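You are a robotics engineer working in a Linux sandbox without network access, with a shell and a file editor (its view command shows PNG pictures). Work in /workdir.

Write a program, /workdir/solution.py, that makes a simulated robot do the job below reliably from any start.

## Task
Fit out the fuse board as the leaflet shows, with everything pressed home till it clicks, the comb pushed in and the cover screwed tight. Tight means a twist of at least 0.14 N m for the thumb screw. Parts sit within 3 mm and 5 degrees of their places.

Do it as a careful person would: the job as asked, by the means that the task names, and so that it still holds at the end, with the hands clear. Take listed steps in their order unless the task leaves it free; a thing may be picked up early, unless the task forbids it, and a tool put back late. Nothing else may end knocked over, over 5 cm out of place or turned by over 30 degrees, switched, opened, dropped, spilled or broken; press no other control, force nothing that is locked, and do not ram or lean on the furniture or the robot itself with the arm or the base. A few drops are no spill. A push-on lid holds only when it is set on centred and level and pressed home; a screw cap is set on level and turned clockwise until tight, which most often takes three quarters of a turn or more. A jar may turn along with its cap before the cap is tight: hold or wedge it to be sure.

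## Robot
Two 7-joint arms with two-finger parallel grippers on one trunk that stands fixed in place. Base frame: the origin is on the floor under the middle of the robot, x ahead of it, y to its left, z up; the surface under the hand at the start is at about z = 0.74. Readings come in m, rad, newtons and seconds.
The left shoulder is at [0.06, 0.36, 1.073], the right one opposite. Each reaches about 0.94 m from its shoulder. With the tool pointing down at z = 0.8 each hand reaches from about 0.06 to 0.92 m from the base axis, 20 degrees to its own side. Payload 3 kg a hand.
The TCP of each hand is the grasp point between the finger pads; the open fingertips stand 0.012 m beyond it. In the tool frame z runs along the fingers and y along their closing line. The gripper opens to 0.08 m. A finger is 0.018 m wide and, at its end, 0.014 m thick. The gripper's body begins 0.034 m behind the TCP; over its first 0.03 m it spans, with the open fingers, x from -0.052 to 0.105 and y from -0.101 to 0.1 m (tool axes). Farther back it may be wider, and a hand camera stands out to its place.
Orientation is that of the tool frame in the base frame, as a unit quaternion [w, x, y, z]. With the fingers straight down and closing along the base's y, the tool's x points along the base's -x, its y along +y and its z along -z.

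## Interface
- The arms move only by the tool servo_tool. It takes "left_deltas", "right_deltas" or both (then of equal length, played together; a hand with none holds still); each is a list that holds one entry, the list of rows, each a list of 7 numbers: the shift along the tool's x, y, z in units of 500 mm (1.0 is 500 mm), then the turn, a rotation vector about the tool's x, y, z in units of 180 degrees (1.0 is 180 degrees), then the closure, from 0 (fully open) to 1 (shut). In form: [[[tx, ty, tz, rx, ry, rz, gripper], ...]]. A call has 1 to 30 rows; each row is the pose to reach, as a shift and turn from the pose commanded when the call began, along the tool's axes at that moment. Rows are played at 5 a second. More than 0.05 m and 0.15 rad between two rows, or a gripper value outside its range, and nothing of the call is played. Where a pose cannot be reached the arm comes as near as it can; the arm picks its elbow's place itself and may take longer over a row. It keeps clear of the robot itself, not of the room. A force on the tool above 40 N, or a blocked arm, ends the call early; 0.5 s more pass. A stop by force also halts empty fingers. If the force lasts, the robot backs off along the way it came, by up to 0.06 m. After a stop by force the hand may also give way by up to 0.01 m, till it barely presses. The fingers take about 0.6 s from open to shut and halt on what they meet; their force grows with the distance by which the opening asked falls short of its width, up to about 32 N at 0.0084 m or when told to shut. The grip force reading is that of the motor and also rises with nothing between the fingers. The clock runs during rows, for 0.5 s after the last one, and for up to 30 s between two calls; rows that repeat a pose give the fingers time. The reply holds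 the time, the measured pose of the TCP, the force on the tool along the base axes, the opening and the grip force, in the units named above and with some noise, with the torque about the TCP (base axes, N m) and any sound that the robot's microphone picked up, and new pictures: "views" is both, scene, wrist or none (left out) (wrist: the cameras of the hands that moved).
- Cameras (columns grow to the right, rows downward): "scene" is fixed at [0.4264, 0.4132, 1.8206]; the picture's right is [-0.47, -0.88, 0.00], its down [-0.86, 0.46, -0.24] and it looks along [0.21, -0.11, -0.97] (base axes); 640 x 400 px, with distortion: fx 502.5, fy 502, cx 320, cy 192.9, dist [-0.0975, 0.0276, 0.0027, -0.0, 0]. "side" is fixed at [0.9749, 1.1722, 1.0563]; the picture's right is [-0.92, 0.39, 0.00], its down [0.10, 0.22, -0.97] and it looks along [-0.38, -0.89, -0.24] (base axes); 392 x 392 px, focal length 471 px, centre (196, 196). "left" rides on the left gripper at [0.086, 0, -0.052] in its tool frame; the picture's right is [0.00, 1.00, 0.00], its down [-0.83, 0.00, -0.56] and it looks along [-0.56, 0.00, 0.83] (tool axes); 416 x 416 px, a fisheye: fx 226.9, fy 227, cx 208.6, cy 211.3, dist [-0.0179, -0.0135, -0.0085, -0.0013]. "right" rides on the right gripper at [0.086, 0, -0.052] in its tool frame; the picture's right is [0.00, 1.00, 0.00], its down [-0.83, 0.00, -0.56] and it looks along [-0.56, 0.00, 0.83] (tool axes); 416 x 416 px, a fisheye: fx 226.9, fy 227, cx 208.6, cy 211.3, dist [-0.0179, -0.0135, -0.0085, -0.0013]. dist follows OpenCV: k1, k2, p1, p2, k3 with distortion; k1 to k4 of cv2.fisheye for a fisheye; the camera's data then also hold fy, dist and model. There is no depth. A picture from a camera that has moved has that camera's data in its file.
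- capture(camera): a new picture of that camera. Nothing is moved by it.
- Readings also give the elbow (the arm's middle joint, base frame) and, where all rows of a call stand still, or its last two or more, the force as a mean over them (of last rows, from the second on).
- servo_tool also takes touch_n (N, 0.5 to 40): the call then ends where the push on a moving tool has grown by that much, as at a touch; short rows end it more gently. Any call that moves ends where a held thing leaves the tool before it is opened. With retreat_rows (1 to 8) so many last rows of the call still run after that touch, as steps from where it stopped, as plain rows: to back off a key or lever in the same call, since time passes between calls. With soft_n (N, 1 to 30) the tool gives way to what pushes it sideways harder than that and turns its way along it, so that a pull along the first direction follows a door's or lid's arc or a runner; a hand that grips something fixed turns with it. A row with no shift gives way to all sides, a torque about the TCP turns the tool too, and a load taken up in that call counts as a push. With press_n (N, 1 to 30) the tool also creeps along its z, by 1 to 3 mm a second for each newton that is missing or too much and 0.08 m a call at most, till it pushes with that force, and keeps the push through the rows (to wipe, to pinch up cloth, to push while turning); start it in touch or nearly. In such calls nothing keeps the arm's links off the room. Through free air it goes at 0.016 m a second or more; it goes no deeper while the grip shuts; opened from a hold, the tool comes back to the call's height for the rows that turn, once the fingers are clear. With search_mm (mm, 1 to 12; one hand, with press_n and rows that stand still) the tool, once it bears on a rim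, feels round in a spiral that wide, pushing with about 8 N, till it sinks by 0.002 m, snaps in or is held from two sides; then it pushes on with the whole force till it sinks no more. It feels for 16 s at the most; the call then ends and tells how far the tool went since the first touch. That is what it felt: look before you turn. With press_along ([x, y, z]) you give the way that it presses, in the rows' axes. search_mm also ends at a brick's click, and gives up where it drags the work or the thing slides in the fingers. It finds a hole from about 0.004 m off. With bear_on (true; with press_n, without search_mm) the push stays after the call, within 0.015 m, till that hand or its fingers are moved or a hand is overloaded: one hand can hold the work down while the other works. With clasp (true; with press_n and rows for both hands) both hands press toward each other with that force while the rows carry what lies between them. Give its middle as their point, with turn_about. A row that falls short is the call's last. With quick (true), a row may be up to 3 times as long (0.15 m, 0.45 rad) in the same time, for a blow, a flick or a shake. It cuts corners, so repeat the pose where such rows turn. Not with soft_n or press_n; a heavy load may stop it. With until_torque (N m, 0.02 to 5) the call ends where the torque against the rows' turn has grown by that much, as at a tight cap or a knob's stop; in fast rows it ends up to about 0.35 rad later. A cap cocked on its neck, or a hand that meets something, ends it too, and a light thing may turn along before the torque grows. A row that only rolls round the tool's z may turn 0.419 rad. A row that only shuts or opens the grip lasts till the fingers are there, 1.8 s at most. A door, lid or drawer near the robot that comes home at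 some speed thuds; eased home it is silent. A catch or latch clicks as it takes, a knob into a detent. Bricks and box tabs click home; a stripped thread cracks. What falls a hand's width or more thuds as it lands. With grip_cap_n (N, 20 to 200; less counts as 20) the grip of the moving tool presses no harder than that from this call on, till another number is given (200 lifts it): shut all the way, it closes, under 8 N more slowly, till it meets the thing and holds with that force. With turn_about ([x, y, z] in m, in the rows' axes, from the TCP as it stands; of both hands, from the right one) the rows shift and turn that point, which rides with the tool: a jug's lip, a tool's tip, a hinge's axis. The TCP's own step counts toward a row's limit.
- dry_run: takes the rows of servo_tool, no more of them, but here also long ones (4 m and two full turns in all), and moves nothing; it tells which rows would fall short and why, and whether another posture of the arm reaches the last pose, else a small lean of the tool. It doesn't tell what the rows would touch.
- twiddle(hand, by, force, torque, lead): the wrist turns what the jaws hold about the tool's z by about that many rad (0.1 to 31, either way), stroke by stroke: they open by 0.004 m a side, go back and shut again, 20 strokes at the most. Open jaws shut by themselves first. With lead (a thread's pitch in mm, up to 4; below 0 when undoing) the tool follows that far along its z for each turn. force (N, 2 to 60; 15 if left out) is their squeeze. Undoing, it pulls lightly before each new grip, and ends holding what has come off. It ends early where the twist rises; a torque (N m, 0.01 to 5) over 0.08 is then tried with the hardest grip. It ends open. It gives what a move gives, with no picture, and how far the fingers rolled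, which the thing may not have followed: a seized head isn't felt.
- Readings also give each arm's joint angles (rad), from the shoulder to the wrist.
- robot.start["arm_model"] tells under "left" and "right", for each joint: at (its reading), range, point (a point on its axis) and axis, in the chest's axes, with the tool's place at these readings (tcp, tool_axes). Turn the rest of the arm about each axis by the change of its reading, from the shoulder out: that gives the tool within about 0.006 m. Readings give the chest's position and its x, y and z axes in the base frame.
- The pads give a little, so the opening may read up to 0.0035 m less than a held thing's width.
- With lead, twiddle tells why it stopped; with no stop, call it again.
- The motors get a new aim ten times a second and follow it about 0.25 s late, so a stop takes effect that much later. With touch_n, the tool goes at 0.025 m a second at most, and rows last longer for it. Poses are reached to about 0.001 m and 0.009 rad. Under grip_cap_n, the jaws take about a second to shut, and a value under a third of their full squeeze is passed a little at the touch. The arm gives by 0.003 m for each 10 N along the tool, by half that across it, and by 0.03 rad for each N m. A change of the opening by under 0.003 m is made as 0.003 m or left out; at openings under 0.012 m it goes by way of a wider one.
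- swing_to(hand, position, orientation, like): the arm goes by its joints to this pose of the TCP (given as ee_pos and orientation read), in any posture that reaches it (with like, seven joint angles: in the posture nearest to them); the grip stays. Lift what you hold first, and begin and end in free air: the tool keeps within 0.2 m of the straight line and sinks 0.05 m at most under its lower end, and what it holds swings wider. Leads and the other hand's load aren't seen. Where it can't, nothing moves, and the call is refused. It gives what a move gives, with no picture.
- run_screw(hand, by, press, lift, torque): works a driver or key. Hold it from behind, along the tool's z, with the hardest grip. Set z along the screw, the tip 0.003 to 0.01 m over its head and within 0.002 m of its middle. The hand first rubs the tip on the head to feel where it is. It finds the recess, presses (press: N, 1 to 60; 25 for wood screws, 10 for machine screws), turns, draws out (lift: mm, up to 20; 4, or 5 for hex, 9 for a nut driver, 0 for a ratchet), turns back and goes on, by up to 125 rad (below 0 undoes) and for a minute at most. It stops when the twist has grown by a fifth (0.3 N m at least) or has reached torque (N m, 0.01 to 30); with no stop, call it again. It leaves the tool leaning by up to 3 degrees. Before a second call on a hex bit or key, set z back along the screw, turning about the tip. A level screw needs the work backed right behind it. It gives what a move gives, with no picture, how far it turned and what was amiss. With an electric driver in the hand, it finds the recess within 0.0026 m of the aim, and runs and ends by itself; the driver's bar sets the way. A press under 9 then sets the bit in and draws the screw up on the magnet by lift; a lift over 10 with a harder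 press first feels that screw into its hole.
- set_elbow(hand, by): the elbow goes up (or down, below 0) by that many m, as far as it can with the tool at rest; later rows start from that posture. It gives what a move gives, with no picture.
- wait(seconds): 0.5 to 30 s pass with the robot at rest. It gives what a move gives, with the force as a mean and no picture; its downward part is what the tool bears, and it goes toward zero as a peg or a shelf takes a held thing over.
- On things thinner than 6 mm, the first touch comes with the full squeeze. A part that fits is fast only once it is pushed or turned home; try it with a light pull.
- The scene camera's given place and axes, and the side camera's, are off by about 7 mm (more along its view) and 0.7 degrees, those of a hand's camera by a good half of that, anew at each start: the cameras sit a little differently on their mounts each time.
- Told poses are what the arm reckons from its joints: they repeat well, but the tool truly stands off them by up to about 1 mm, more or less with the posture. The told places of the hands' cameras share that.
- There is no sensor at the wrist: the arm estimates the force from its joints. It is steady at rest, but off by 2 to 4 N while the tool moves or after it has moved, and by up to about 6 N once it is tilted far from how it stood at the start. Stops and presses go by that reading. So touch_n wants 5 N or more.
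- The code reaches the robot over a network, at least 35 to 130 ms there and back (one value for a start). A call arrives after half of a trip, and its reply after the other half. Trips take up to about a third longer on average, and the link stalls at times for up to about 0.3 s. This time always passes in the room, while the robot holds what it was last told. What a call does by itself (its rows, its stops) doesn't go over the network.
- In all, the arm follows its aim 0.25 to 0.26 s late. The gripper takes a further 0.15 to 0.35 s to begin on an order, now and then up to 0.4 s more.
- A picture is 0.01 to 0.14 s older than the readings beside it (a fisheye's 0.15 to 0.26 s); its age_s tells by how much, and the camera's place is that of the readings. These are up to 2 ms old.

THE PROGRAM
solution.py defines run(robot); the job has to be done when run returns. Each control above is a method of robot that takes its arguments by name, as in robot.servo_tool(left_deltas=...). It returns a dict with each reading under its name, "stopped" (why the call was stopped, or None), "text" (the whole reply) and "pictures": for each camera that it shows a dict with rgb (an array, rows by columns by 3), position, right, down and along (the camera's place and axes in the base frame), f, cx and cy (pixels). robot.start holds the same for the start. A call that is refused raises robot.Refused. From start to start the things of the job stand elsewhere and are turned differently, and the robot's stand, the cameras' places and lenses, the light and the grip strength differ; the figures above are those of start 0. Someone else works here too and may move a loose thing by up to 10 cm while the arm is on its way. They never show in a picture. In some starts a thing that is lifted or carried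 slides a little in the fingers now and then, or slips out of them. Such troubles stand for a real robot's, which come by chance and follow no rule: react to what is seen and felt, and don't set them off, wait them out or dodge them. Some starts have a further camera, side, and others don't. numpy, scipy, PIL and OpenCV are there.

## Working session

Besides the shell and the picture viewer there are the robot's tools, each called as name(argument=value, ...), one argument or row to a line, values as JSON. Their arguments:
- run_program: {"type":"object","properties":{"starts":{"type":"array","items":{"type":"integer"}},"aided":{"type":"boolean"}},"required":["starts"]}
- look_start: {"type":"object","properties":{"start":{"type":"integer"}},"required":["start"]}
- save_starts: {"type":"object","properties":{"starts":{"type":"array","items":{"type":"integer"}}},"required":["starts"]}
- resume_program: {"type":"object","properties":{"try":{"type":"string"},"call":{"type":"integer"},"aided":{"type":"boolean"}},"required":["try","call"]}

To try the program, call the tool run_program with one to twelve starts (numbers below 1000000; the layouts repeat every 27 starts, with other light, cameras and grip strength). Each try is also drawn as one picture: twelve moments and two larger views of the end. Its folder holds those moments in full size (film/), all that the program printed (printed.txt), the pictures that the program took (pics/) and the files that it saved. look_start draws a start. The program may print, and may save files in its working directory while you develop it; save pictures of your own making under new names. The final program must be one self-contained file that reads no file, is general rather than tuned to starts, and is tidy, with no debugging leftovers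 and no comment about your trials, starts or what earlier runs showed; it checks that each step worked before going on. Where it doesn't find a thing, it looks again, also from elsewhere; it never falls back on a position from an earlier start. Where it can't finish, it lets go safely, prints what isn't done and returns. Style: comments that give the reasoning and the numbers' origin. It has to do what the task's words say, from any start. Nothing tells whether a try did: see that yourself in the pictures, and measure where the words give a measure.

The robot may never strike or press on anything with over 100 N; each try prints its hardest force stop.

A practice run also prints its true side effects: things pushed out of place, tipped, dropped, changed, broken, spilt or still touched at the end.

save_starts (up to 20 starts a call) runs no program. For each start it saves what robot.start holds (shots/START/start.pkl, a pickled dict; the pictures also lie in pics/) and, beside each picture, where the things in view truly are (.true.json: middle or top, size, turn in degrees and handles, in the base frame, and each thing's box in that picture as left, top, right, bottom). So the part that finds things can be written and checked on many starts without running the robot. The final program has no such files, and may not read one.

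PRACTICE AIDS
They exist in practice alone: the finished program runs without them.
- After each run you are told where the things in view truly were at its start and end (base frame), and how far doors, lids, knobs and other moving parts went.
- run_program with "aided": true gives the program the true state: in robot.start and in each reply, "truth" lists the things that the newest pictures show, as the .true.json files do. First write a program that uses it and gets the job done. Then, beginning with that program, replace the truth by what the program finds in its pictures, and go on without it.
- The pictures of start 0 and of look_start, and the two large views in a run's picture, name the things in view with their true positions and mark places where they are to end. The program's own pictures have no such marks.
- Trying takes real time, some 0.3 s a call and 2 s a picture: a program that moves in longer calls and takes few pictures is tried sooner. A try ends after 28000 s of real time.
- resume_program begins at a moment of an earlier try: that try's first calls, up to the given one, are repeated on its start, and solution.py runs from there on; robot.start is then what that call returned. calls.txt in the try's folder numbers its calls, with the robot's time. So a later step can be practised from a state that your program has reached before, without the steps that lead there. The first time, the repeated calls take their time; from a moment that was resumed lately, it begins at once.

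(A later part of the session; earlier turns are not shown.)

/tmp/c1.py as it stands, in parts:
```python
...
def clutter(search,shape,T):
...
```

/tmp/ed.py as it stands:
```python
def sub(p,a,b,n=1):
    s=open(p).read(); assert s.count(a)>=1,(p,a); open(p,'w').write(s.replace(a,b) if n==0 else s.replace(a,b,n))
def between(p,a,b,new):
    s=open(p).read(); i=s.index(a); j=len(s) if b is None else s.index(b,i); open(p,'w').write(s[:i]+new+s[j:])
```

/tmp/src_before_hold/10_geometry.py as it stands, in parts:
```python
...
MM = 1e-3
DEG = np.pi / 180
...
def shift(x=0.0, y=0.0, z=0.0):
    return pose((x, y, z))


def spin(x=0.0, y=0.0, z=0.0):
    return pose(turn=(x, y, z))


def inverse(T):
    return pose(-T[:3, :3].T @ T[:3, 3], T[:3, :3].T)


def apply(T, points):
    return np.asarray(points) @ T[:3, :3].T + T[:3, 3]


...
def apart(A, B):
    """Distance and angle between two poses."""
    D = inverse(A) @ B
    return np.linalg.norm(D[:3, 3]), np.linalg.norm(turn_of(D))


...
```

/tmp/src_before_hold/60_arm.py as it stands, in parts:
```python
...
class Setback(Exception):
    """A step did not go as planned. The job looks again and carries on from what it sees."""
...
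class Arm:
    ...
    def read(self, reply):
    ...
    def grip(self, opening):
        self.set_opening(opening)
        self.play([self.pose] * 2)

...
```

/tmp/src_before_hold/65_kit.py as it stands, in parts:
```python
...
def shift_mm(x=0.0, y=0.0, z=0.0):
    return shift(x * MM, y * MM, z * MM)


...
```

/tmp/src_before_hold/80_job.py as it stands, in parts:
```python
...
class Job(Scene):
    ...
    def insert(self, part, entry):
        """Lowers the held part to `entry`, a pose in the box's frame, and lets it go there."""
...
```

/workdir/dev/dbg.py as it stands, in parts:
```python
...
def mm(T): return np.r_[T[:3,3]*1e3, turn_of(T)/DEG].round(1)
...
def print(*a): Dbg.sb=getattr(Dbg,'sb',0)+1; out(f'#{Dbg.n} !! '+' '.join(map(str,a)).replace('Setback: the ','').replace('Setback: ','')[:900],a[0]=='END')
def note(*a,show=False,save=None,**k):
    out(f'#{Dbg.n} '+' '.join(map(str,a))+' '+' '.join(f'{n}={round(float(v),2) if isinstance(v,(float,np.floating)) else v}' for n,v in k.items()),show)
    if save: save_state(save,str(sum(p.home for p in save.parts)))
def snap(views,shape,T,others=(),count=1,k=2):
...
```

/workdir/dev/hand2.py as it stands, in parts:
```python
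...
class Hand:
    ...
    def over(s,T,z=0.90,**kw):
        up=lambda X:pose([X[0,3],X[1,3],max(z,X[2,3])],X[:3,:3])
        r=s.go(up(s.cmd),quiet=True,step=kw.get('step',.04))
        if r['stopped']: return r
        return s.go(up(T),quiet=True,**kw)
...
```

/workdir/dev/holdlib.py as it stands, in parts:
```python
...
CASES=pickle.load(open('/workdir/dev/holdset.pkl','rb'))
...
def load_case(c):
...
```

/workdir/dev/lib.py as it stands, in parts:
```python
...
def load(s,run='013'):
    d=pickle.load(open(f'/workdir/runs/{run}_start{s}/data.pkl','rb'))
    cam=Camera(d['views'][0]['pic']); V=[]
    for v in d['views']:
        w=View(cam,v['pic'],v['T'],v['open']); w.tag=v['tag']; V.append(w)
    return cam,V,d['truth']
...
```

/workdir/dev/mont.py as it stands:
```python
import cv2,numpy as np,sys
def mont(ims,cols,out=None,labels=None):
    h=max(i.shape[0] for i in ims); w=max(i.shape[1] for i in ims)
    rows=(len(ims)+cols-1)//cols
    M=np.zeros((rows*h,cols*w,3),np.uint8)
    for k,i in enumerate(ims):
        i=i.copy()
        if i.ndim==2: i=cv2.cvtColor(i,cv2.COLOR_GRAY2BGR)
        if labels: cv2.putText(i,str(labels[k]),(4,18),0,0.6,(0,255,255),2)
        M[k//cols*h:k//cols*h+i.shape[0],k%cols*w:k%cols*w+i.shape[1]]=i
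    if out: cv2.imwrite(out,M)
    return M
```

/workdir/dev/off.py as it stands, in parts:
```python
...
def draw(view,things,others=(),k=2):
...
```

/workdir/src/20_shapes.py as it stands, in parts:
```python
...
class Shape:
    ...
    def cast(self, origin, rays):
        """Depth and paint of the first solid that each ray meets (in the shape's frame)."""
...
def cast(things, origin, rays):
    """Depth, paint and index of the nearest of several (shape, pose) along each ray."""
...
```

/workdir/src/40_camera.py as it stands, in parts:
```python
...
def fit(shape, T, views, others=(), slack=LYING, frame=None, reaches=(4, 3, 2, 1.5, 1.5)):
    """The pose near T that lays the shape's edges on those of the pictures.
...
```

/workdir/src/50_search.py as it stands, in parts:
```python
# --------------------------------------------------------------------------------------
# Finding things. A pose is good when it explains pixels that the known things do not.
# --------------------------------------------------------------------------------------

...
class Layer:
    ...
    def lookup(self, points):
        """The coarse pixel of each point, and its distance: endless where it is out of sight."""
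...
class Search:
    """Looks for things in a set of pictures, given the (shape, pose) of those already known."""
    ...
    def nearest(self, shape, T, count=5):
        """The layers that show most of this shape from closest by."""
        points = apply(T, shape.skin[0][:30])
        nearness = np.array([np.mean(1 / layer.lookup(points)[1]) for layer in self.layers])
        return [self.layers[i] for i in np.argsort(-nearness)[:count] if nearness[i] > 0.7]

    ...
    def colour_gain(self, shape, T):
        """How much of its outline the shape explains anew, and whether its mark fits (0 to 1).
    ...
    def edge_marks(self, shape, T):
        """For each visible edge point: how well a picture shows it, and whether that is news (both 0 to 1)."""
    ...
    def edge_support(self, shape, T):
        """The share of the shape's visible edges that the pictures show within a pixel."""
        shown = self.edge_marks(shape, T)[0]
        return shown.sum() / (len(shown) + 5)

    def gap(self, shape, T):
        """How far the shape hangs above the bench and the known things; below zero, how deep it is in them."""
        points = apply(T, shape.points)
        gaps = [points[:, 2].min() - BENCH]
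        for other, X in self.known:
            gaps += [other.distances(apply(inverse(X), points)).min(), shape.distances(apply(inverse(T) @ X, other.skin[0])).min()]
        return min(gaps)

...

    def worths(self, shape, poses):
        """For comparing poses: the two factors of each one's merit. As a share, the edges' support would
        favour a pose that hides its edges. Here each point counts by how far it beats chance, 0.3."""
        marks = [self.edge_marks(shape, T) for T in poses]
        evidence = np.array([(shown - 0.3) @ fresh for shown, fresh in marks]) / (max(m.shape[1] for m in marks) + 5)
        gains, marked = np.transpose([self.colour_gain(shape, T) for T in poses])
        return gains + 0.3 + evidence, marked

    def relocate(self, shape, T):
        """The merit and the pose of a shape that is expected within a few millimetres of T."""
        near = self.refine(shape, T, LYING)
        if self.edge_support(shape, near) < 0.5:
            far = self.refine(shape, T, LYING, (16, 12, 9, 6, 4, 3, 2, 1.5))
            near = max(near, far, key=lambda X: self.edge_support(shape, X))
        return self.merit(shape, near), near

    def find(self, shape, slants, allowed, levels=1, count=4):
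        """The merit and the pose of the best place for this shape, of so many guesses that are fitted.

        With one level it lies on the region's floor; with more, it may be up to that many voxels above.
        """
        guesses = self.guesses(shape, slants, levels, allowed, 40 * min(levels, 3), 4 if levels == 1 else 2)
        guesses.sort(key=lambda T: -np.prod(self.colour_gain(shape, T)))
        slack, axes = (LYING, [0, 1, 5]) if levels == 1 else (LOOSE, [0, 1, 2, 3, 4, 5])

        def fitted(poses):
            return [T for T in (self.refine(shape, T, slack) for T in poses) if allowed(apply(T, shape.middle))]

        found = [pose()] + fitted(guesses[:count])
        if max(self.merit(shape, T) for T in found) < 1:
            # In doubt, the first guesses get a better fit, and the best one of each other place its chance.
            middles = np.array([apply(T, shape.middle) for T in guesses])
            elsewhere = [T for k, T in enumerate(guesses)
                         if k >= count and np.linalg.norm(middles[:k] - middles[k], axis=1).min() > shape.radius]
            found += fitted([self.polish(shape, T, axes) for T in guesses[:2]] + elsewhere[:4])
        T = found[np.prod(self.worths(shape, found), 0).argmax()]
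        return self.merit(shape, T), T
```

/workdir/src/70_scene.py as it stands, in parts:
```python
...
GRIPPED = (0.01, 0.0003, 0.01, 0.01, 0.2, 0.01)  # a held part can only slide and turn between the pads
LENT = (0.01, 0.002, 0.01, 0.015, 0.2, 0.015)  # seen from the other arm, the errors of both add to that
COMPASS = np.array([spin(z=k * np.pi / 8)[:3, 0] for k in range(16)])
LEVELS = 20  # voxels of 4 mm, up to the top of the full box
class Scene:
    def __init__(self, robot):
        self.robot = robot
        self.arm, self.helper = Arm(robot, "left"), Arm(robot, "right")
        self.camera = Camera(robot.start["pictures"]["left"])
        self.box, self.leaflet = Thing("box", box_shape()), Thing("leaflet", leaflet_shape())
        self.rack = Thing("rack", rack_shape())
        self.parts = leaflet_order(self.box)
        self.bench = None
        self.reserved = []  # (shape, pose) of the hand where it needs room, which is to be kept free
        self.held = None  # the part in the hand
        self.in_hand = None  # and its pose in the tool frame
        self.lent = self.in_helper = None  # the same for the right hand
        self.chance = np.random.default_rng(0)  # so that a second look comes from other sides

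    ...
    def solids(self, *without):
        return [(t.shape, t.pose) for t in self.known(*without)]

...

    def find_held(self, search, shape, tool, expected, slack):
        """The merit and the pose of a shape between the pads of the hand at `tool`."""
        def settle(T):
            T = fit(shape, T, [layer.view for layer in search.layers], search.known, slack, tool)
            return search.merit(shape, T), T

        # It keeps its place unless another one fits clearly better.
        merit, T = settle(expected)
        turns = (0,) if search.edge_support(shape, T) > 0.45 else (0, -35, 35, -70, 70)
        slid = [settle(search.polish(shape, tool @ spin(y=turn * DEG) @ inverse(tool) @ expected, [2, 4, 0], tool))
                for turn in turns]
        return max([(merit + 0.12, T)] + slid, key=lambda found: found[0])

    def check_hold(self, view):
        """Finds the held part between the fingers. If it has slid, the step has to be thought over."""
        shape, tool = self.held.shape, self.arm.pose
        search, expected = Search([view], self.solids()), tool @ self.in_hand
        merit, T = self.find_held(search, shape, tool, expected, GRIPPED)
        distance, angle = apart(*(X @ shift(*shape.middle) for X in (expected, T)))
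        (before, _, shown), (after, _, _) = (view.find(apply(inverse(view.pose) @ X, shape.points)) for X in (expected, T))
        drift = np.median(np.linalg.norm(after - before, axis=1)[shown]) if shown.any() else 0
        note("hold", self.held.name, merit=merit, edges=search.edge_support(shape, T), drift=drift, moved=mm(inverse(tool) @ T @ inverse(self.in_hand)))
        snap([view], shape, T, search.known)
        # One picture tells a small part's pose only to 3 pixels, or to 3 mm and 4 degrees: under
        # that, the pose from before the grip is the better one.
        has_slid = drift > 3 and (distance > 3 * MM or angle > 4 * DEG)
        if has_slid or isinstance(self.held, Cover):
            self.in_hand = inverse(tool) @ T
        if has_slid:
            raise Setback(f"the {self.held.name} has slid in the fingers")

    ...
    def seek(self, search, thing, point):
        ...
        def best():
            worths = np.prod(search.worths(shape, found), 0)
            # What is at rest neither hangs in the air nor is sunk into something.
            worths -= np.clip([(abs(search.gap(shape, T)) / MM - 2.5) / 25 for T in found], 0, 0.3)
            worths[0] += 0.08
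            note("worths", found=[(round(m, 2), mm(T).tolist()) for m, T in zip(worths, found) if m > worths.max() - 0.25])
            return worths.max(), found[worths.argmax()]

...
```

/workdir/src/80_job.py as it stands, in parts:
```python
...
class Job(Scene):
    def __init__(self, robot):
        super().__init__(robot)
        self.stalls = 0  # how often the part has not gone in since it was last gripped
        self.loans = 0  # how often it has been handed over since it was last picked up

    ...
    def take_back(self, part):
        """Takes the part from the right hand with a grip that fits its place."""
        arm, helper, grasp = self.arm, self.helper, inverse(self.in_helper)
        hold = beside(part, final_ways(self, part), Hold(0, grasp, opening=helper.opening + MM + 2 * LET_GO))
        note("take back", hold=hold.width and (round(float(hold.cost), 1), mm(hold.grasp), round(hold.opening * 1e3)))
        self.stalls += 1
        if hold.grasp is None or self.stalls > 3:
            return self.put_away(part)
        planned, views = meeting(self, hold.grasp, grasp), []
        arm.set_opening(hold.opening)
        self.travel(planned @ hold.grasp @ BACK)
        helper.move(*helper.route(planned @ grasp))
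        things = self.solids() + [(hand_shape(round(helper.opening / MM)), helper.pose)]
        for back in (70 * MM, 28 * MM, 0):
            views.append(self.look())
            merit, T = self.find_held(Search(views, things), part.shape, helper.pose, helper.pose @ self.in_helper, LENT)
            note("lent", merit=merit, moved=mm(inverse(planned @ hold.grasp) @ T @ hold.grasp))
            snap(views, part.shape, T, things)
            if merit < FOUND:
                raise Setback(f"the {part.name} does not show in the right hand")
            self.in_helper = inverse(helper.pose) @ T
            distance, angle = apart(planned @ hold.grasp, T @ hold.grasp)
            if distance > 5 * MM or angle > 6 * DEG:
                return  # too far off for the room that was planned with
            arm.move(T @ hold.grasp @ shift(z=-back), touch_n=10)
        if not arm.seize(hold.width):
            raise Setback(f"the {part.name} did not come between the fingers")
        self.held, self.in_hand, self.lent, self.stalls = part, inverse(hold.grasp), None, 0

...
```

```bash
cd /workdir; cp -r src /tmp/src_ctx_a; cat > /tmp/e1.py <<'EOF'
exec(open('/tmp/ed.py').read())
S='src/50_search.py'; C='src/70_scene.py'; K='src/65_kit.py'; J='src/80_job.py'; P='src/75_plan.py'; A='src/60_arm.py'
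sub(S,'''    def gap(self, shape, T):''','''    def clutter(self, shape, T):
        """The share of the shape's plain faces on which the pictures show edges."""
        edges = [np.zeros(3)]
        for layer in self.nearest(shape, T):
            depth = cast([(shape, T)], layer.eye, layer.rays)[0]
            index, distance = layer.lookup(apply(T, shape.points))
            plain = np.uint8(depth < np.minimum(layer.sight, layer.depth + 2 * MM))
            plain[index[distance < depth[index] + 2 * MM]] = 0
            edges.append(layer.edges[cv2.erode(plain.reshape(layer.view.camera.coarse, -1), np.ones((3, 3))).ravel() > 0])
        return np.concatenate(edges).mean()

    def gap(self, shape, T):''')
between(C,'    def find_held(','    def check_hold(','''    def find_held(self, search, shape, tool, expected, slack):
        """The pose of a shape between the pads of the hand at `tool`."""
        views, middle = [layer.view for layer in search.layers], shift(*shape.middle)
        found = [fit(shape, expected, views, search.known, slack, tool)]
        if search.edge_support(shape, found[0]) < 0.62:
            for turn, x, z in itertools.product(range(-30, 31, 10), (-5, 0, 5), (0, 6)):
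                T = tool @ shift_mm(x, 0, z) @ spin(y=turn * DEG) @ inverse(tool) @ expected
                T = fit(shape, T, views, search.known, slack, tool, (12, 9, 6, 4, 3, 2, 1.5))
                if not any(np.less(apart(T @ middle, X @ middle), (0.5 * MM, DEG)).all() for X in found):
                    found.append(T)
        # It keeps its place unless another one fits clearly better, and small slides are the likeliest.
        moves = np.array([apart(T @ middle, expected @ middle) for T in found]) @ (0.005 / MM, 0.003 / DEG)
        return found[np.argmax(search.worths(shape, found)[0] - moves + 0.05 * (np.arange(len(found)) == 0))]

''')
sub(C,'''        merit, T = self.find_held(search, shape, tool, expected, GRIPPED)''','''        T = self.find_held(search, shape, tool, expected, GRIPPED)''')
sub(C,'note("hold", self.held.name, merit=merit,','note("hold", self.held.name, merit=search.merit(shape, T),')
sub(J,'''            merit, T = self.find_held(Search(views, things), part.shape, helper.pose, helper.pose @ self.in_helper, LENT)
''','''            search = Search(views, things)
            T = self.find_held(search, part.shape, helper.pose, helper.pose @ self.in_helper, LENT)
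            merit = search.merit(part.shape, T)
''')
EOF
python /tmp/e1.py; cat dev/off.py | head -50; cat > /tmp/h2.py <<'EOF'
exec(open('/workdir/dev/holdlib.py').read())
res=[]
for c in CASES[int(sys.argv[1])::2]:
    job,part,view,tool,known=load_case(c); E0=tool@job.in_hand; t0=time.time(); shape=part.shape
    search=Search([view],known); T=job.find_held(search,shape,tool,E0,GRIPPED); t=time.time()-t0
    distance, angle = apart(*(X @ shift(*shape.middle) for X in (E0, T)))
    (before, _, shown), (after, _, _) = (view.find(apply(inverse(view.pose) @ X, shape.points)) for X in (E0, T))
    drift = np.median(np.linalg.norm(after - before, axis=1)[shown]) if shown.any() else 0
    slid=drift > 3 and (distance > 3 * MM or angle > 4 * DEG)
    res.append(dict(id=c['id'],name=c['name'],old=c['slid'],slid=slid,mv=mm(inverse(tool)@T@inverse(job.in_hand)),s=search.edge_support(shape,T),m=search.merit(shape,T),g=search.colour_gain(shape,T)[0],t=t,raw=c['pic'].endswith('png')))
    if slid or c['slid'] or res[-1]['s']<0.45: cv2.imwrite(f"/tmp/hs_{c['id']}.png",draw(view,[(part.shape,T)],known,1.5))
pickle.dump(res,open(f'/tmp/h2_{sys.argv[1]}.pkl','wb'))
EOF
export OMP_NUM_THREADS=1 OPENBLAS_NUM_THREADS=1; (timeout 560 python /tmp/h2.py 0 & timeout 560 python /tmp/h2.py 1; wait); ls -la /tmp/h2_*.pkl
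```

```text
# offline helpers
import sys,glob,json,pickle,time
for _f in sorted(glob.glob('/workdir/src/[1-8]*.py')): exec(compile(open(_f).read(),_f,'exec'))
STATE=''
exec(open('/workdir/dev/dbg.py').read())
import builtins; print=builtins.print
def out(line,show=False):
    if VERBOSE: builtins.print(line)
VERBOSE=False
def snap(*a,**k): pass
def keep(*a): pass
sys.path.insert(0,'/workdir/dev')
from mont import mont
STARTS=[0,1,2,3,4,5,8,11,13,16,17,21]
class Fake:
    Refused=KeyError
    def __init__(s,n=0): s.start=pickle.load(open(f'/workdir/shots/{n}/start.pkl','rb'))
def job_from(path):
    st=pickle.load(open(path,'rb')); r=Fake(); r.start={**r.start,**st['start'],'pictures':{'left':{**st['pic'],'rgb':np.zeros((416,416,3))}}}
    job=Job(r); load_state(job,st)
    V=[View(job.camera,dict(rgb=v['rgb'],position=v['told'][:3,3],right=v['told'][:3,0],down=v['told'][:3,1],along=v['told'][:3,2]),[(hand_shape(round(v['opening']/MM),False),v['tool'])]) for v in st.get('views',[])]
    return job,V,st
def draw(view,things,others=(),k=2):
    im=cv2.resize(view.rgb[...,::-1].astype(np.uint8),None,fx=k,fy=k,interpolation=cv2.INTER_CUBIC)
    for i,(s,T) in enumerate(things):
        e=Edges(view,s,T,things[:i]+things[i+1:]+list(others))
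        if not len(e.points): continue
        o,w,_=e.measure(T,2)
        for p,oo,ww in zip(view.camera.pixels(apply(inverse(view.pose)@T,e.points)),o,w):
            cv2.circle(im,tuple(int(x) for x in ((p+.5)*k-.5)*8),5,(0,255,0) if ww>.2 and abs(oo)<1 else (255,0,255),-1,cv2.LINE_AA,3)
    return im[::-1,::-1].copy()
def pic_views(d,cam,first=0,last=9999,opening=80):
    """views from a run's pics folder"""
    V=[]
    for f in sorted(glob.glob(f'{d}/pics/*_left.json'),key=lambda x:int(x.split('/')[-1].split('_')[0])):
        n=int(f.split('/')[-1].split('_')[0])
        if not first<=n<=last: continue
        j=json.load(open(f)); j['rgb']=cv2.imread(f[:-5]+'.png')[...,::-1]
        told=pose(j['position'],np.transpose([j['right'],j['down'],j['along']]))
        seat=pose((0.086,0,-0.052),np.transpose([[0,1,0],[-0.829,0,-0.559],[-0.559,0,0.829]]))
        v=View(cam,j,[(hand_shape(opening,False),told@inverse(seat))]); v.n=n; V.append(v)
    return V
-rw-r--r-- 1 agent agent 71936 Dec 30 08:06 /tmp/h2_0.pkl
-rw-r--r-- 1 agent agent 71757 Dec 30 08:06 /tmp/h2_1.pkl
```

```bash
cd /workdir; cat > /tmp/h3.py <<'EOF'
import pickle,numpy as np,collections
R=pickle.load(open('/tmp/h2_0.pkl','rb'))+pickle.load(open('/tmp/h2_1.pkl','rb'))
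k=lambda r:r['name'].split()[-1] if not r['name'][-1].isdigit() else r['name'].split()[-2]
G=collections.defaultdict(list)
for r in R: G[k(r)].append(r)
for n,g in G.items():
    s=np.array([r['s'] for r in g]); print(n,len(g),'support pct',np.percentile(s,[0,2,10,50]).round(2),'gain',np.percentile([r['g'] for r in g],[0,2,10,50]).round(2),'t',np.mean([r['t'] for r in g]).round(2),'slid',sum(r['slid'] for r in g),'old',sum(r['old'] for r in g))
for r in sorted(R,key=lambda r:r['id']):
    if r['slid'] or r['s']<0.45: print(r['id'],r['name'][:12],'raw' if r['raw'] else 'jpg','old' if r['old'] else '   ','SLID' if r['slid'] else '    ',r['mv'][[0,2,4]].round(),f"s{r['s']:.2f} g{r['g']:.2f}")
EOF
python /tmp/h3.py
```

```text
breaker 236 support pct [0.45 0.52 0.57 0.67] gain [0.17 0.22 0.3  0.49] t 0.31 slid 4 old 2
bar 107 support pct [0.28 0.36 0.43 0.64] gain [0.1  0.19 0.25 0.46] t 0.32 slid 4 old 4
plate 101 support pct [0.58 0.63 0.74 0.84] gain [0.04 0.23 0.26 0.33] t 0.1 slid 0 old 0
switch 82 support pct [0.56 0.57 0.6  0.67] gain [0.14 0.27 0.44 0.55] t 0.27 slid 0 old 0
comb 36 support pct [0.11 0.22 0.33 0.49] gain [-0.47 -0.22  0.08  0.56] t 0.94 slid 4 old 4
cover 40 support pct [0.35 0.53 0.61 0.68] gain [0.38 0.38 0.4  0.45] t 0.69 slid 14 old 14
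plug 56 support pct [0.27 0.28 0.52 0.67] gain [0.17 0.18 0.24 0.42] t 0.32 slid 3 old 2
screw 55 support pct [0.31 0.34 0.47 0.59] gain [0.03 0.34 0.41 0.72] t 0.48 slid 10 old 2
023_19:461 thumb screw  raw     SLID [  6.   4. -38.] s0.31 g0.78
023_19:479 thumb screw  raw          [ 5. -3.  1.] s0.44 g0.61
023_19:481 thumb screw  raw     SLID [ 19. -15. -14.] s0.40 g0.80
023_19:484 thumb screw  raw     SLID [ 19. -15. -12.] s0.40 g0.78
023_21:68 red breaker  raw old SLID [ 0.  7. -0.] s0.63 g0.60
023_21:71 red breaker  raw     SLID [ 0.  7. -0.] s0.65 g0.55
023_6:272 comb raw     SLID [ 2. -0.  4.] s0.54 g0.42
023_6:299 cover raw old SLID [ 0.  2. -0.] s0.64 g0.38
023_6:302 cover raw     SLID [ 0.  2. -0.] s0.68 g0.39
023_6:304 cover raw     SLID [-0.  2.  0.] s0.67 g0.42
023_6:307 cover raw     SLID [ 0.  2. -1.] s0.68 g0.42
024_10:121 earth bar raw          [0. 0. 0.] s0.41 g0.42
024_10:124 earth bar raw          [-0.  1.  0.] s0.39 g0.38
024_10:650 blanking plu raw old SLID [  4.  -2. -38.] s0.27 g0.50
024_10:652 blanking plu raw old SLID [  4.  -3. -16.] s0.52 g0.75
024_10:655 blanking plu raw     SLID [  5.  -4. -15.] s0.27 g0.54
024_10:677 blanking plu raw          [-0.  1.  3.] s0.34 g0.83
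024_10:95 earth bar raw old      [ 2. -2.  1.] s0.36 g0.46
024_15:102 earth bar raw          [1. 1. 1.] s0.43 g0.38
024_15:104 earth bar raw          [ 1. -0.  0.] s0.39 g0.39
024_15:107 earth bar raw          [ 1. -0.  0.] s0.37 g0.34
024_15:47 neutral bar raw     SLID [0. 3. 8.] s0.47 g0.24
024_15:85 red breaker  raw old SLID [ 0.  6. -0.] s0.71 g0.61
024_15:88 red breaker  raw     SLID [ 0.  6. -0.] s0.71 g0.61
024_22:290 comb raw          [-0.  0.  1.] s0.38 g0.91
024_9:362 comb raw          [ 2. -0.  4.] s0.43 g0.42
024_9:364 comb raw          [1. 1. 3.] s0.45 g0.55
024_9:50 neutral bar raw     SLID [1. 4. 8.] s0.63 g0.25
027_6:89 neutral bar raw     SLID [3. 2. 8.] s0.35 g0.10
027_6:92 neutral bar raw     SLID [ 8.  4. 12.] s0.28 g0.18
028_4:71 earth bar raw old      [1. 0. 1.] s0.42 g0.42
028_4:89 earth bar raw          [1. 0. 1.] s0.43 g0.43
028_4:91 earth bar raw          [ 2. -1.  1.] s0.42 g0.39
028_8:478 comb raw          [-2.  2. -2.] s0.41 g0.46
028_8:480 comb raw          [-1.  2. -1.] s0.35 g0.48
029_11:367 cover raw old SLID [-0.  1. -1.] s0.64 g0.41
029_11:370 cover raw     SLID [-0.  1. -1.] s0.63 g0.42
029_11:372 cover raw     SLID [-0.  1. -0.] s0.67 g0.46
029_11:88 earth bar raw          [ 1. -2.  1.] s0.44 g0.37
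029_13:305 comb raw old SLID [-4. -1.  4.] s0.27 g-0.11
029_13:307 comb raw old SLID [-12.   2.  -3.] s0.32 g-0.01
029_13:309 comb raw old SLID [-9. -2.  0.] s0.32 g-0.09
029_13:312 comb raw          [ 1. -0.  2.] s0.11 g-0.47
029_13:383 comb raw old      [ 2. -4. -1.] s0.40 g0.24
029_13:690 thumb screw  raw     SLID [10. -6. -8.] s0.46 g0.50
029_13:731 thumb screw  raw     SLID [  9.  -2. -30.] s0.65 g0.67
029_13:735 thumb screw  raw     SLID [ 10.  -2. -30.] s0.65 g0.51
029_13:739 thumb screw  raw     SLID [ 12.  -8. -15.] s0.34 g0.78
029_13:743 thumb screw  raw     SLID [  0.   1. -13.] s0.63 g0.69
029_13:748 thumb screw  raw     SLID [ -3.   3. -12.] s0.63 g0.76
029_13:761 thumb screw  raw     SLID [  2.  -1. -20.] s0.62 g0.47
029_16:319 comb raw          [-0.  0. -0.] s0.44 g0.36
029_16:321 comb raw          [ 0. -0.  0.] s0.37 g0.44
029_17:384 comb raw          [0. 0. 0.] s0.45 g0.43
029_17:68 earth bar raw          [ 1. -1.  1.] s0.43 g0.55
029_25:338 cover raw old SLID [ 1.  2. -0.] s0.60 g0.40
029_25:341 cover raw old SLID [0. 1. 0.] s0.72 g0.38
029_25:346 cover raw old SLID [-1.  7. 20.] s0.35 g0.58
029_25:380 cover raw old SLID [ 0.  4. -0.] s0.67 g0.61
029_25:383 cover raw     SLID [ 0.  4. -0.] s0.66 g0.62
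029_25:385 cover raw     SLID [ 0.  4. -1.] s0.70 g0.64
029_25:388 cover raw     SLID [ 1.  4. -3.] s0.58 g0.63
```

```bash
cd /workdir; cat > /tmp/hv.py <<'EOF'
import sys,cv2,numpy as np
sys.path.insert(0,'/workdir/dev')
from mont import mont
ims=[]
for i in sys.argv[1:]:
    im=cv2.imread(f'/tmp/hs_{i}.png'); im=im[60:400,142:482].copy(); cv2.putText(im,i,(3,15),0,0.55,(0,0,255),2); ims.append(im)
mont(ims,4,'/tmp/v.png')
EOF
python /tmp/hv.py 023_19:461 023_19:481 029_13:690 029_13:731 029_13:739 029_13:748 024_15:47 024_9:50 027_6:89 027_6:92 024_10:650 024_10:677
```

```text
(no output)
```

View /tmp/v.png

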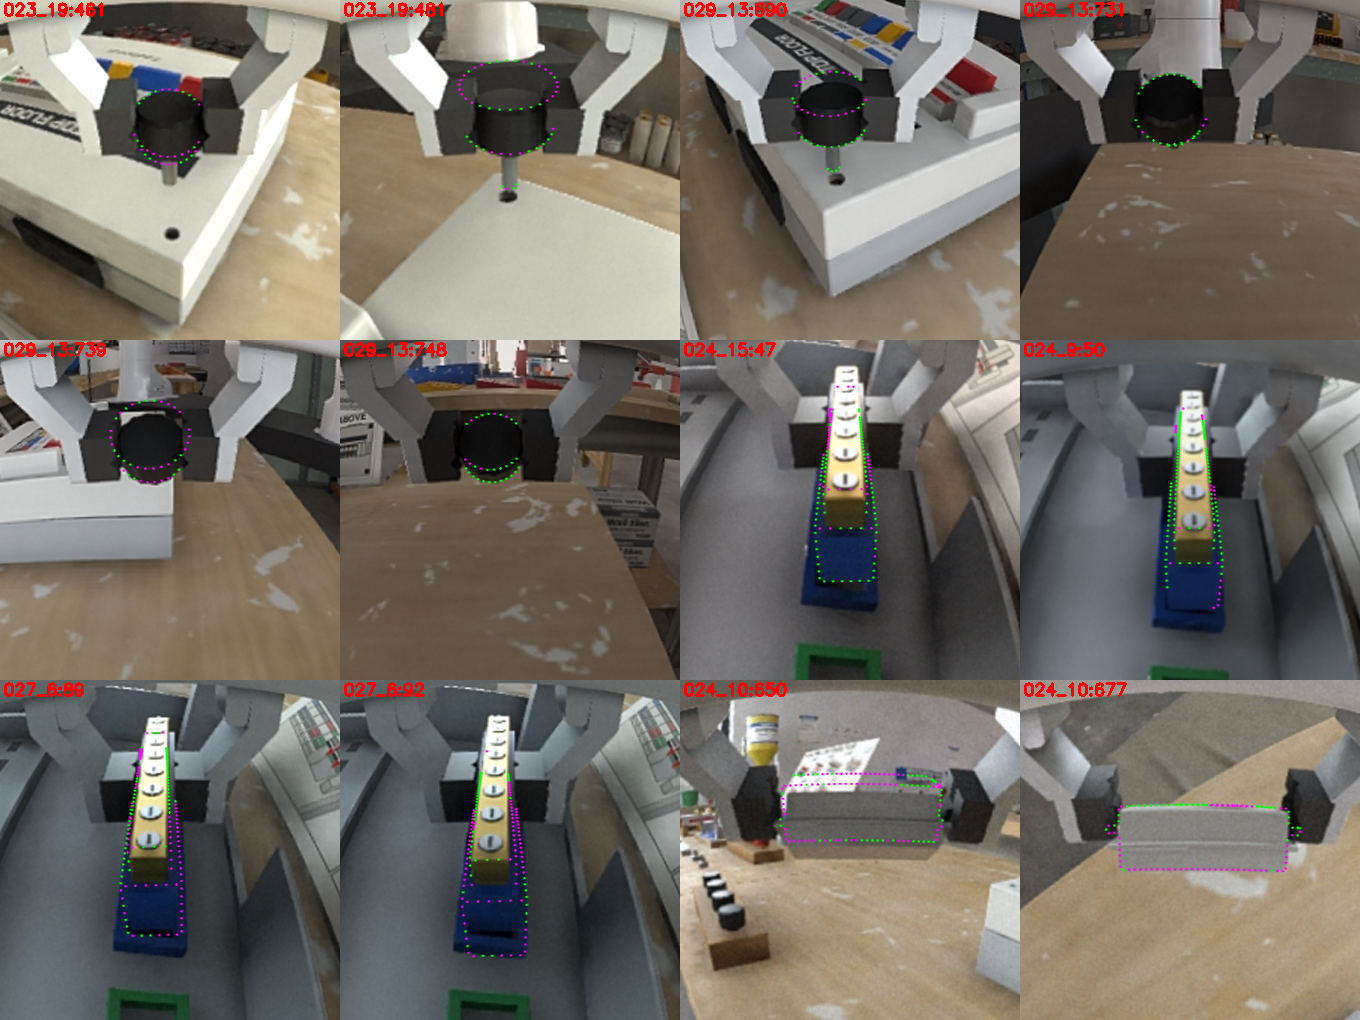

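```bash
cd /workdir; cat > /tmp/h4.py <<'EOF'
exec(open('/workdir/dev/holdlib.py').read())
res=[]
for c in CASES[int(sys.argv[1])::2]:
    job,part,view,tool,known=load_case(c); E0=tool@job.in_hand; shape=part.shape
    search=Search([view],known); middle=shift(*shape.middle)
    found=[fit(shape,E0,[view],known,GRIPPED,tool)]
    if search.edge_support(shape,found[0])<0.62:
        for turn, x, z in itertools.product(range(-30, 31, 10), (-5, 0, 5), (0, 6)):
            T = tool @ shift_mm(x, 0, z) @ spin(y=turn * DEG) @ inverse(tool) @ E0
            T = fit(shape, T, [view], known, GRIPPED, tool, (12, 9, 6, 4, 3, 2, 1.5))
            if not any(np.less(apart(T @ middle, X @ middle), (0.5 * MM, DEG)).all() for X in found): found.append(T)
    C=[]
    for T in found:
        distance, angle = apart(*(X @ middle for X in (E0, T)))
        (before, _, shown), (after, _, _) = (view.find(apply(inverse(view.pose) @ X, shape.points)) for X in (E0, T))
        drift = np.median(np.linalg.norm(after - before, axis=1)[shown]) if shown.any() else 0
        m=search.edge_marks(shape,T)
        C.append(dict(d=distance/MM,a=angle/DEG,drift=drift,sum=m[0].sum(),n=m.shape[1],ev=(m[0]-0.3)@m[1],g=search.colour_gain(shape,T)[0],mv=mm(inverse(tool)@T@inverse(job.in_hand))))
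    res.append(dict(id=c['id'],name=c['name'],old=c['slid'],C=C))
pickle.dump(res,open(f'/tmp/h4_{sys.argv[1]}.pkl','wb'))
EOF
export OMP_NUM_THREADS=1 OPENBLAS_NUM_THREADS=1; (timeout 560 python /tmp/h4.py 0 & timeout 560 python /tmp/h4.py 1; wait)
cat > /tmp/h5.py <<'EOF'
import pickle,numpy as np,collections,sys
R=sorted(pickle.load(open('/tmp/h4_0.pkl','rb'))+pickle.load(open('/tmp/h4_1.pkl','rb')),key=lambda r:r['id'])
def pick(r,wg,wd,wa,m):
    C=r['C']; N=max(c['n'] for c in C)+5
    sc=[(c['sum']-0.3*c['n'])/N+wg*c['g']-wd*c['d']-wa*c['a']+(m if i==0 else 0) for i,c in enumerate(C)]
    i=int(np.argmax(sc)); return C[i],sc[i]-sc[0]
for par in [(0,0.005,0.003,0.05),(0.3,0.005,0.003,0.05),(0,0.005,0.005,0.08),(0.3,0.005,0.005,0.1)]:
    out=[]
    for r in R:
        c,adv=pick(r,*par)
        if c['drift']>3 and (c['d']>3 or c['a']>4): out.append(f"{r['id']}{r['name'][:7]}{c['mv'][[0,2,4]].round().astype(int)}+{adv:.2f}/{c['sum']/(c['n']+5):.2f}")
    print(par,len(out)); print('  '.join(o for o in out if 'cover' not in o or '346' in o or '338' in o))
EOF
python /tmp/h5.py
```

```text
(0, 0.005, 0.003, 0.05) 27
023_21:68red bre[0 7 0]+0.21/0.63  023_21:71red bre[0 7 0]+0.19/0.65  023_5:564thumb s[ 3  0 -1]+0.04/0.53  023_6:272comb[2 0 4]+0.00/0.54  024_10:655blankin[ 6  0 -3]+0.03/0.30  024_15:85red bre[0 6 0]+0.27/0.71  024_15:88red bre[0 6 0]+0.26/0.71  024_22:290comb[ 2 -2  5]+0.03/0.52  027_6:92neutral[-1  4  5]+0.00/0.46  029_13:309comb[-9 -2  0]+0.00/0.32  029_13:644blankin[ 2  7 18]+0.03/0.69  029_13:748thumb s[ -3   3 -12]+0.00/0.63  029_13:761thumb s[  2  -1 -20]+0.08/0.62  029_25:338cover[1 2 0]+0.12/0.60  029_25:346cover[-13  11  31]+0.06/0.41
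(0.3, 0.005, 0.003, 0.05) 29
023_19:481thumb s[0 2 4]+0.01/0.42  023_21:68red bre[0 7 0]+0.28/0.63  023_21:71red bre[0 7 0]+0.25/0.65  023_6:272comb[2 0 4]+0.00/0.54  024_10:655blankin[  6   0 -40]+0.00/0.41  024_15:85red bre[0 6 0]+0.33/0.71  024_15:88red bre[0 6 0]+0.32/0.71  024_9:50neutral[1 4 9]+0.00/0.65  027_6:92neutral[-1  4  5]+0.00/0.46  029_13:309comb[-9 -2  0]+0.03/0.32  029_13:644blankin[  2  -1 -12]+0.03/0.69  029_13:739thumb s[  1   1 -11]+0.02/0.64  029_13:743thumb s[  0   1 -13]+0.04/0.63  029_13:748thumb s[ -3   3 -12]+0.00/0.63  029_13:761thumb s[  2  -1 -20]+0.06/0.62  029_25:338cover[1 2 0]+0.13/0.60  029_25:346cover[-1  7 20]+0.14/0.35
(0, 0.005, 0.005, 0.08) 24
023_21:68red bre[0 7 0]+0.18/0.63  023_21:71red bre[0 7 0]+0.16/0.65  023_5:564thumb s[ 3  0 -1]+0.01/0.53  023_6:272comb[2 0 4]+0.00/0.54  024_10:655blankin[ 6  0 -3]+0.01/0.30  024_15:85red bre[0 6 0]+0.24/0.71  024_15:88red bre[0 6 0]+0.23/0.71  027_6:92neutral[-1  4  5]+0.00/0.46  029_13:748thumb s[ -3   3 -12]+0.00/0.63  029_13:761thumb s[  2  -1 -20]+0.02/0.62  029_25:338cover[1 2 0]+0.09/0.60  029_25:346cover[-2  0 -1]+0.00/0.11
(0.3, 0.005, 0.005, 0.1) 22
023_21:68red bre[0 7 0]+0.23/0.63  023_21:71red bre[0 7 0]+0.20/0.65  023_5:564thumb s[ 3  0 -1]+0.00/0.53  023_6:272comb[2 0 4]+0.00/0.54  024_15:85red bre[0 6 0]+0.28/0.71  024_15:88red bre[0 6 0]+0.27/0.71  027_6:92neutral[-1  4  5]+0.00/0.46  029_13:748thumb s[ -3   3 -12]+0.00/0.63  029_25:338cover[1 2 0]+0.08/0.60  029_25:346cover[-1  7 20]+0.05/0.35
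```

```bash
cd /workdir; cat > /tmp/e2.py <<'EOF'
exec(open('/tmp/ed.py').read())
S='src/50_search.py'; C='src/70_scene.py'; K='src/65_kit.py'; J='src/80_job.py'; P='src/75_plan.py'; A='src/60_arm.py'
between(C,'    def find_held(','    # Finding\n','''    def find_held(self, search, shape, tool, expected, slack):
        """The pose of a shape between the pads of the hand at `tool`, and whether it has slid there."""
        views, middle = [layer.view for layer in search.layers], shift(*shape.middle)
        found = [fit(shape, expected, views, search.known, np.minimum(slack, UNMOVED), tool)]
        if search.edge_support(shape, found[0]) < 0.62:
            for turn, x, z in itertools.product(range(-30, 31, 10), (-5, 0, 5), (0, 6)):
                T = tool @ shift_mm(x, 0, z) @ spin(y=turn * DEG) @ inverse(tool) @ expected
                T = fit(shape, T, views, search.known, slack, tool, (12, 9, 6, 4, 3, 2, 1.5))
                if not any(np.less(apart(T @ middle, X @ middle), (0.5 * MM, DEG)).all() for X in found):
                    found.append(T)
        # One picture tells a small part's pose only to 3 mm and 4 degrees. To count as slid, it has to fit
        # clearly better elsewhere. Edges decide: by their colour, the black pads could pass for a knob.
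        moves = np.array([apart(T @ middle, expected @ middle) for T in found]) / (MM, DEG)
        slid = (moves > (3, 4)).any(1)
        best = np.argmax(search.evidence(shape, found) - 0.005 * moves.sum(1) - 0.12 * slid)
        return found[best], slid[best]

    def check_hold(self, view):
        """Finds the held part between the fingers. If it has slid, the step has to be thought over."""
        part, tool = self.held, self.arm.pose
        search = Search([view], self.solids())
        T, slid = self.find_held(search, part.shape, tool, tool @ self.in_hand, GRIPPED)
        note("hold", part.name, gain=search.colour_gain(part.shape, T)[0], edges=search.edge_support(part.shape, T), moved=mm(inverse(tool) @ T @ inverse(self.in_hand)))
        snap([view], part.shape, T, search.known)
        if search.colour_gain(part.shape, T)[0] + search.edge_support(part.shape, T) < 0.4:
            if self.stalls < 2:
                self.stalls = 2
                raise Setback(f"the {part.name} does not lie in the fingers as it should")
        elif slid:
            self.in_hand = inverse(tool) @ T
            raise Setback(f"the {part.name} has slid in the fingers")
        elif isinstance(part, Cover):
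            # It fills the picture, so this is better than the pose from before the grip.
            self.in_hand = inverse(tool) @ T

''')
sub(C,'''COMPASS =''','''UNMOVED = (0.0005, 1, 0.0005, 1, 0.01, 1)
COMPASS =''')
sub(C,'''        self.chance = np''','''        self.stalls = 0  # how often the part has not gone in since it was last gripped; after two, it is set down
        self.chance = np''')
sub(J,'''        self.stalls = 0  # how often the part has not gone in since it was last gripped
        self.loans = 0  # how often it has been''','''        self.loans = 0  # how often the part has been''')
sub(J,'''            T = self.find_held(search, part.shape, helper.pose, helper.pose @ self.in_helper, LENT)
''','''            T, _ = self.find_held(search, part.shape, helper.pose, helper.pose @ self.in_helper, LENT)
''')
between(S,'    def worths(','    def relocate(','''    def evidence(self, shape, poses):
        """For comparing poses by their edges. As a share, the support would favour a pose that hides
        its edges. Here each point counts by how far it beats chance, 0.3."""
        marks = [self.edge_marks(shape, T) for T in poses]
        return np.array([(shown - 0.3) @ fresh for shown, fresh in marks]) / (max(m.shape[1] for m in marks) + 5)

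    def worths(self, shape, poses):
        """The merits of poses that are to be compared."""
        gains, marked = np.transpose([self.colour_gain(shape, T) for T in poses])
        return (gains + 0.3 + self.evidence(shape, poses)) * marked

''')
sub(S,'np.prod(self.worths(shape, found), 0).argmax()','self.worths(shape, found).argmax()')
sub(C,'np.prod(search.worths(shape, found), 0)','search.worths(shape, found)')
EOF
python /tmp/e2.py; cat > /tmp/h2.py <<'EOF'
exec(open('/workdir/dev/holdlib.py').read())
res=[]
for c in CASES[int(sys.argv[1])::2]:
    job,part,view,tool,known=load_case(c); E0=tool@job.in_hand; t0=time.time(); shape=part.shape
    search=Search([view],known); T,slid=job.find_held(search,shape,tool,E0,GRIPPED); t=time.time()-t0
    res.append(dict(id=c['id'],name=c['name'],old=c['slid'],slid=slid,mv=mm(inverse(tool)@T@inverse(job.in_hand)),s=search.edge_support(shape,T),m=search.merit(shape,T),g=search.colour_gain(shape,T)[0],t=t,raw=c['pic'].endswith('png')))
    if slid or c['slid'] or res[-1]['s']<0.45: cv2.imwrite(f"/tmp/hs_{c['id']}.png",draw(view,[(part.shape,T)],known,1.5))
pickle.dump(res,open(f'/tmp/h2_{sys.argv[1]}.pkl','wb'))
EOF
sed -i "s/if r\['slid'\] or r\['s'\]<0.45/if r['slid'] or r['s']+r['g']<0.65 or (r['name']=='cover' and r['old'])/" /tmp/h3.py
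export OMP_NUM_THREADS=1 OPENBLAS_NUM_THREADS=1; (timeout 560 python /tmp/h2.py 0 & timeout 560 python /tmp/h2.py 1; wait); python /tmp/h3.py
```

```text
breaker 236 support pct [0.45 0.51 0.57 0.66] gain [0.17 0.21 0.3  0.48] t 0.33 slid 4 old 2
bar 107 support pct [0.34 0.37 0.43 0.65] gain [-0.04  0.12  0.23  0.46] t 0.35 slid 0 old 4
plate 101 support pct [0.62 0.64 0.73 0.84] gain [0.06 0.23 0.26 0.33] t 0.07 slid 0 old 0
switch 82 support pct [0.56 0.57 0.6  0.67] gain [0.13 0.27 0.44 0.54] t 0.3 slid 0 old 0
comb 36 support pct [0.09 0.18 0.29 0.48] gain [-0.46 -0.25  0.05  0.56] t 0.95 slid 0 old 4
cover 40 support pct [0.1  0.28 0.4  0.67] gain [0.29 0.3  0.33 0.44] t 0.75 slid 3 old 14
plug 56 support pct [0.23 0.3  0.51 0.62] gain [0.14 0.16 0.22 0.39] t 0.54 slid 2 old 2
screw 55 support pct [0.29 0.3  0.45 0.59] gain [0.02 0.33 0.39 0.63] t 0.48 slid 4 old 2
023_21:68 red breaker  raw old SLID [ 0.  7. -0.] s0.63 g0.60
023_21:71 red breaker  raw     SLID [ 0.  7. -0.] s0.65 g0.55
023_6:299 cover raw old      [-0. -1. -0.] s0.44 g0.33
024_10:650 blanking plu raw old      [ 0. -0.  1.] s0.23 g0.14
024_10:655 blanking plu raw     SLID [ 6. -0. -3.] s0.30 g0.20
024_15:47 neutral bar raw          [ 1. -0.  0.] s0.37 g0.22
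024_15:85 red breaker  raw old SLID [ 0.  6. -0.] s0.71 g0.61
024_15:88 red breaker  raw     SLID [ 0.  6. -0.] s0.71 g0.61
027_6:89 neutral bar raw          [ 0.  0. -0.] s0.37 g-0.03
027_6:92 neutral bar raw          [ 0.  1. -0.] s0.38 g-0.04
029_11:367 cover raw old      [-2.  2.  3.] s0.47 g0.39
029_11:372 cover raw     SLID [-0.  1. -0.] s0.67 g0.46
029_13:305 comb raw old      [-1. -1.  3.] s0.24 g-0.12
029_13:307 comb raw old      [-0.  0.  0.] s0.22 g-0.09
029_13:309 comb raw old      [-1. -2.  4.] s0.25 g-0.15
029_13:312 comb raw          [-0. -0. -0.] s0.09 g-0.46
029_13:381 comb raw          [ 0. -0.  0.] s0.41 g0.20
029_13:383 comb raw old      [ 0. -0.  0.] s0.37 g0.25
029_13:578 cover raw old      [ 0.  1. -0.] s0.71 g0.44
029_13:581 cover raw old      [ 0.  1. -0.] s0.71 g0.45
029_13:583 cover raw old      [ 0.  1. -0.] s0.70 g0.43
029_13:586 cover raw old      [-0.  1.  0.] s0.72 g0.42
029_13:761 thumb screw  raw     SLID [  2.  -1. -20.] s0.62 g0.47
029_16:454 blanking plu raw     SLID [-3.  2.  3.] s0.64 g0.85
029_16:550 thumb screw  raw     SLID [ 4. -2. -2.] s0.48 g0.68
029_16:552 thumb screw  raw     SLID [ 3. -2. -2.] s0.51 g0.72
029_16:678 thumb screw  raw     SLID [ 2. -2. -8.] s0.66 g0.33
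029_25:338 cover raw old      [-0. -0. -0.] s0.38 g0.35
029_25:341 cover raw old      [-1.  1.  1.] s0.42 g0.31
029_25:343 cover raw old      [1. 2. 1.] s0.74 g0.77
029_25:346 cover raw old      [-0. -0. -0.] s0.10 g0.29
029_25:380 cover raw old SLID [ 0.  4. -0.] s0.67 g0.61
029_25:388 cover raw     SLID [ 1.  4. -3.] s0.58 g0.63
029_25:457 cover raw old      [0. 0. 0.] s0.67 g0.56
029_25:460 cover raw old      [0. 0. 0.] s0.61 g0.62
029_25:463 cover raw old      [0. 0. 0.] s0.62 g0.60
```

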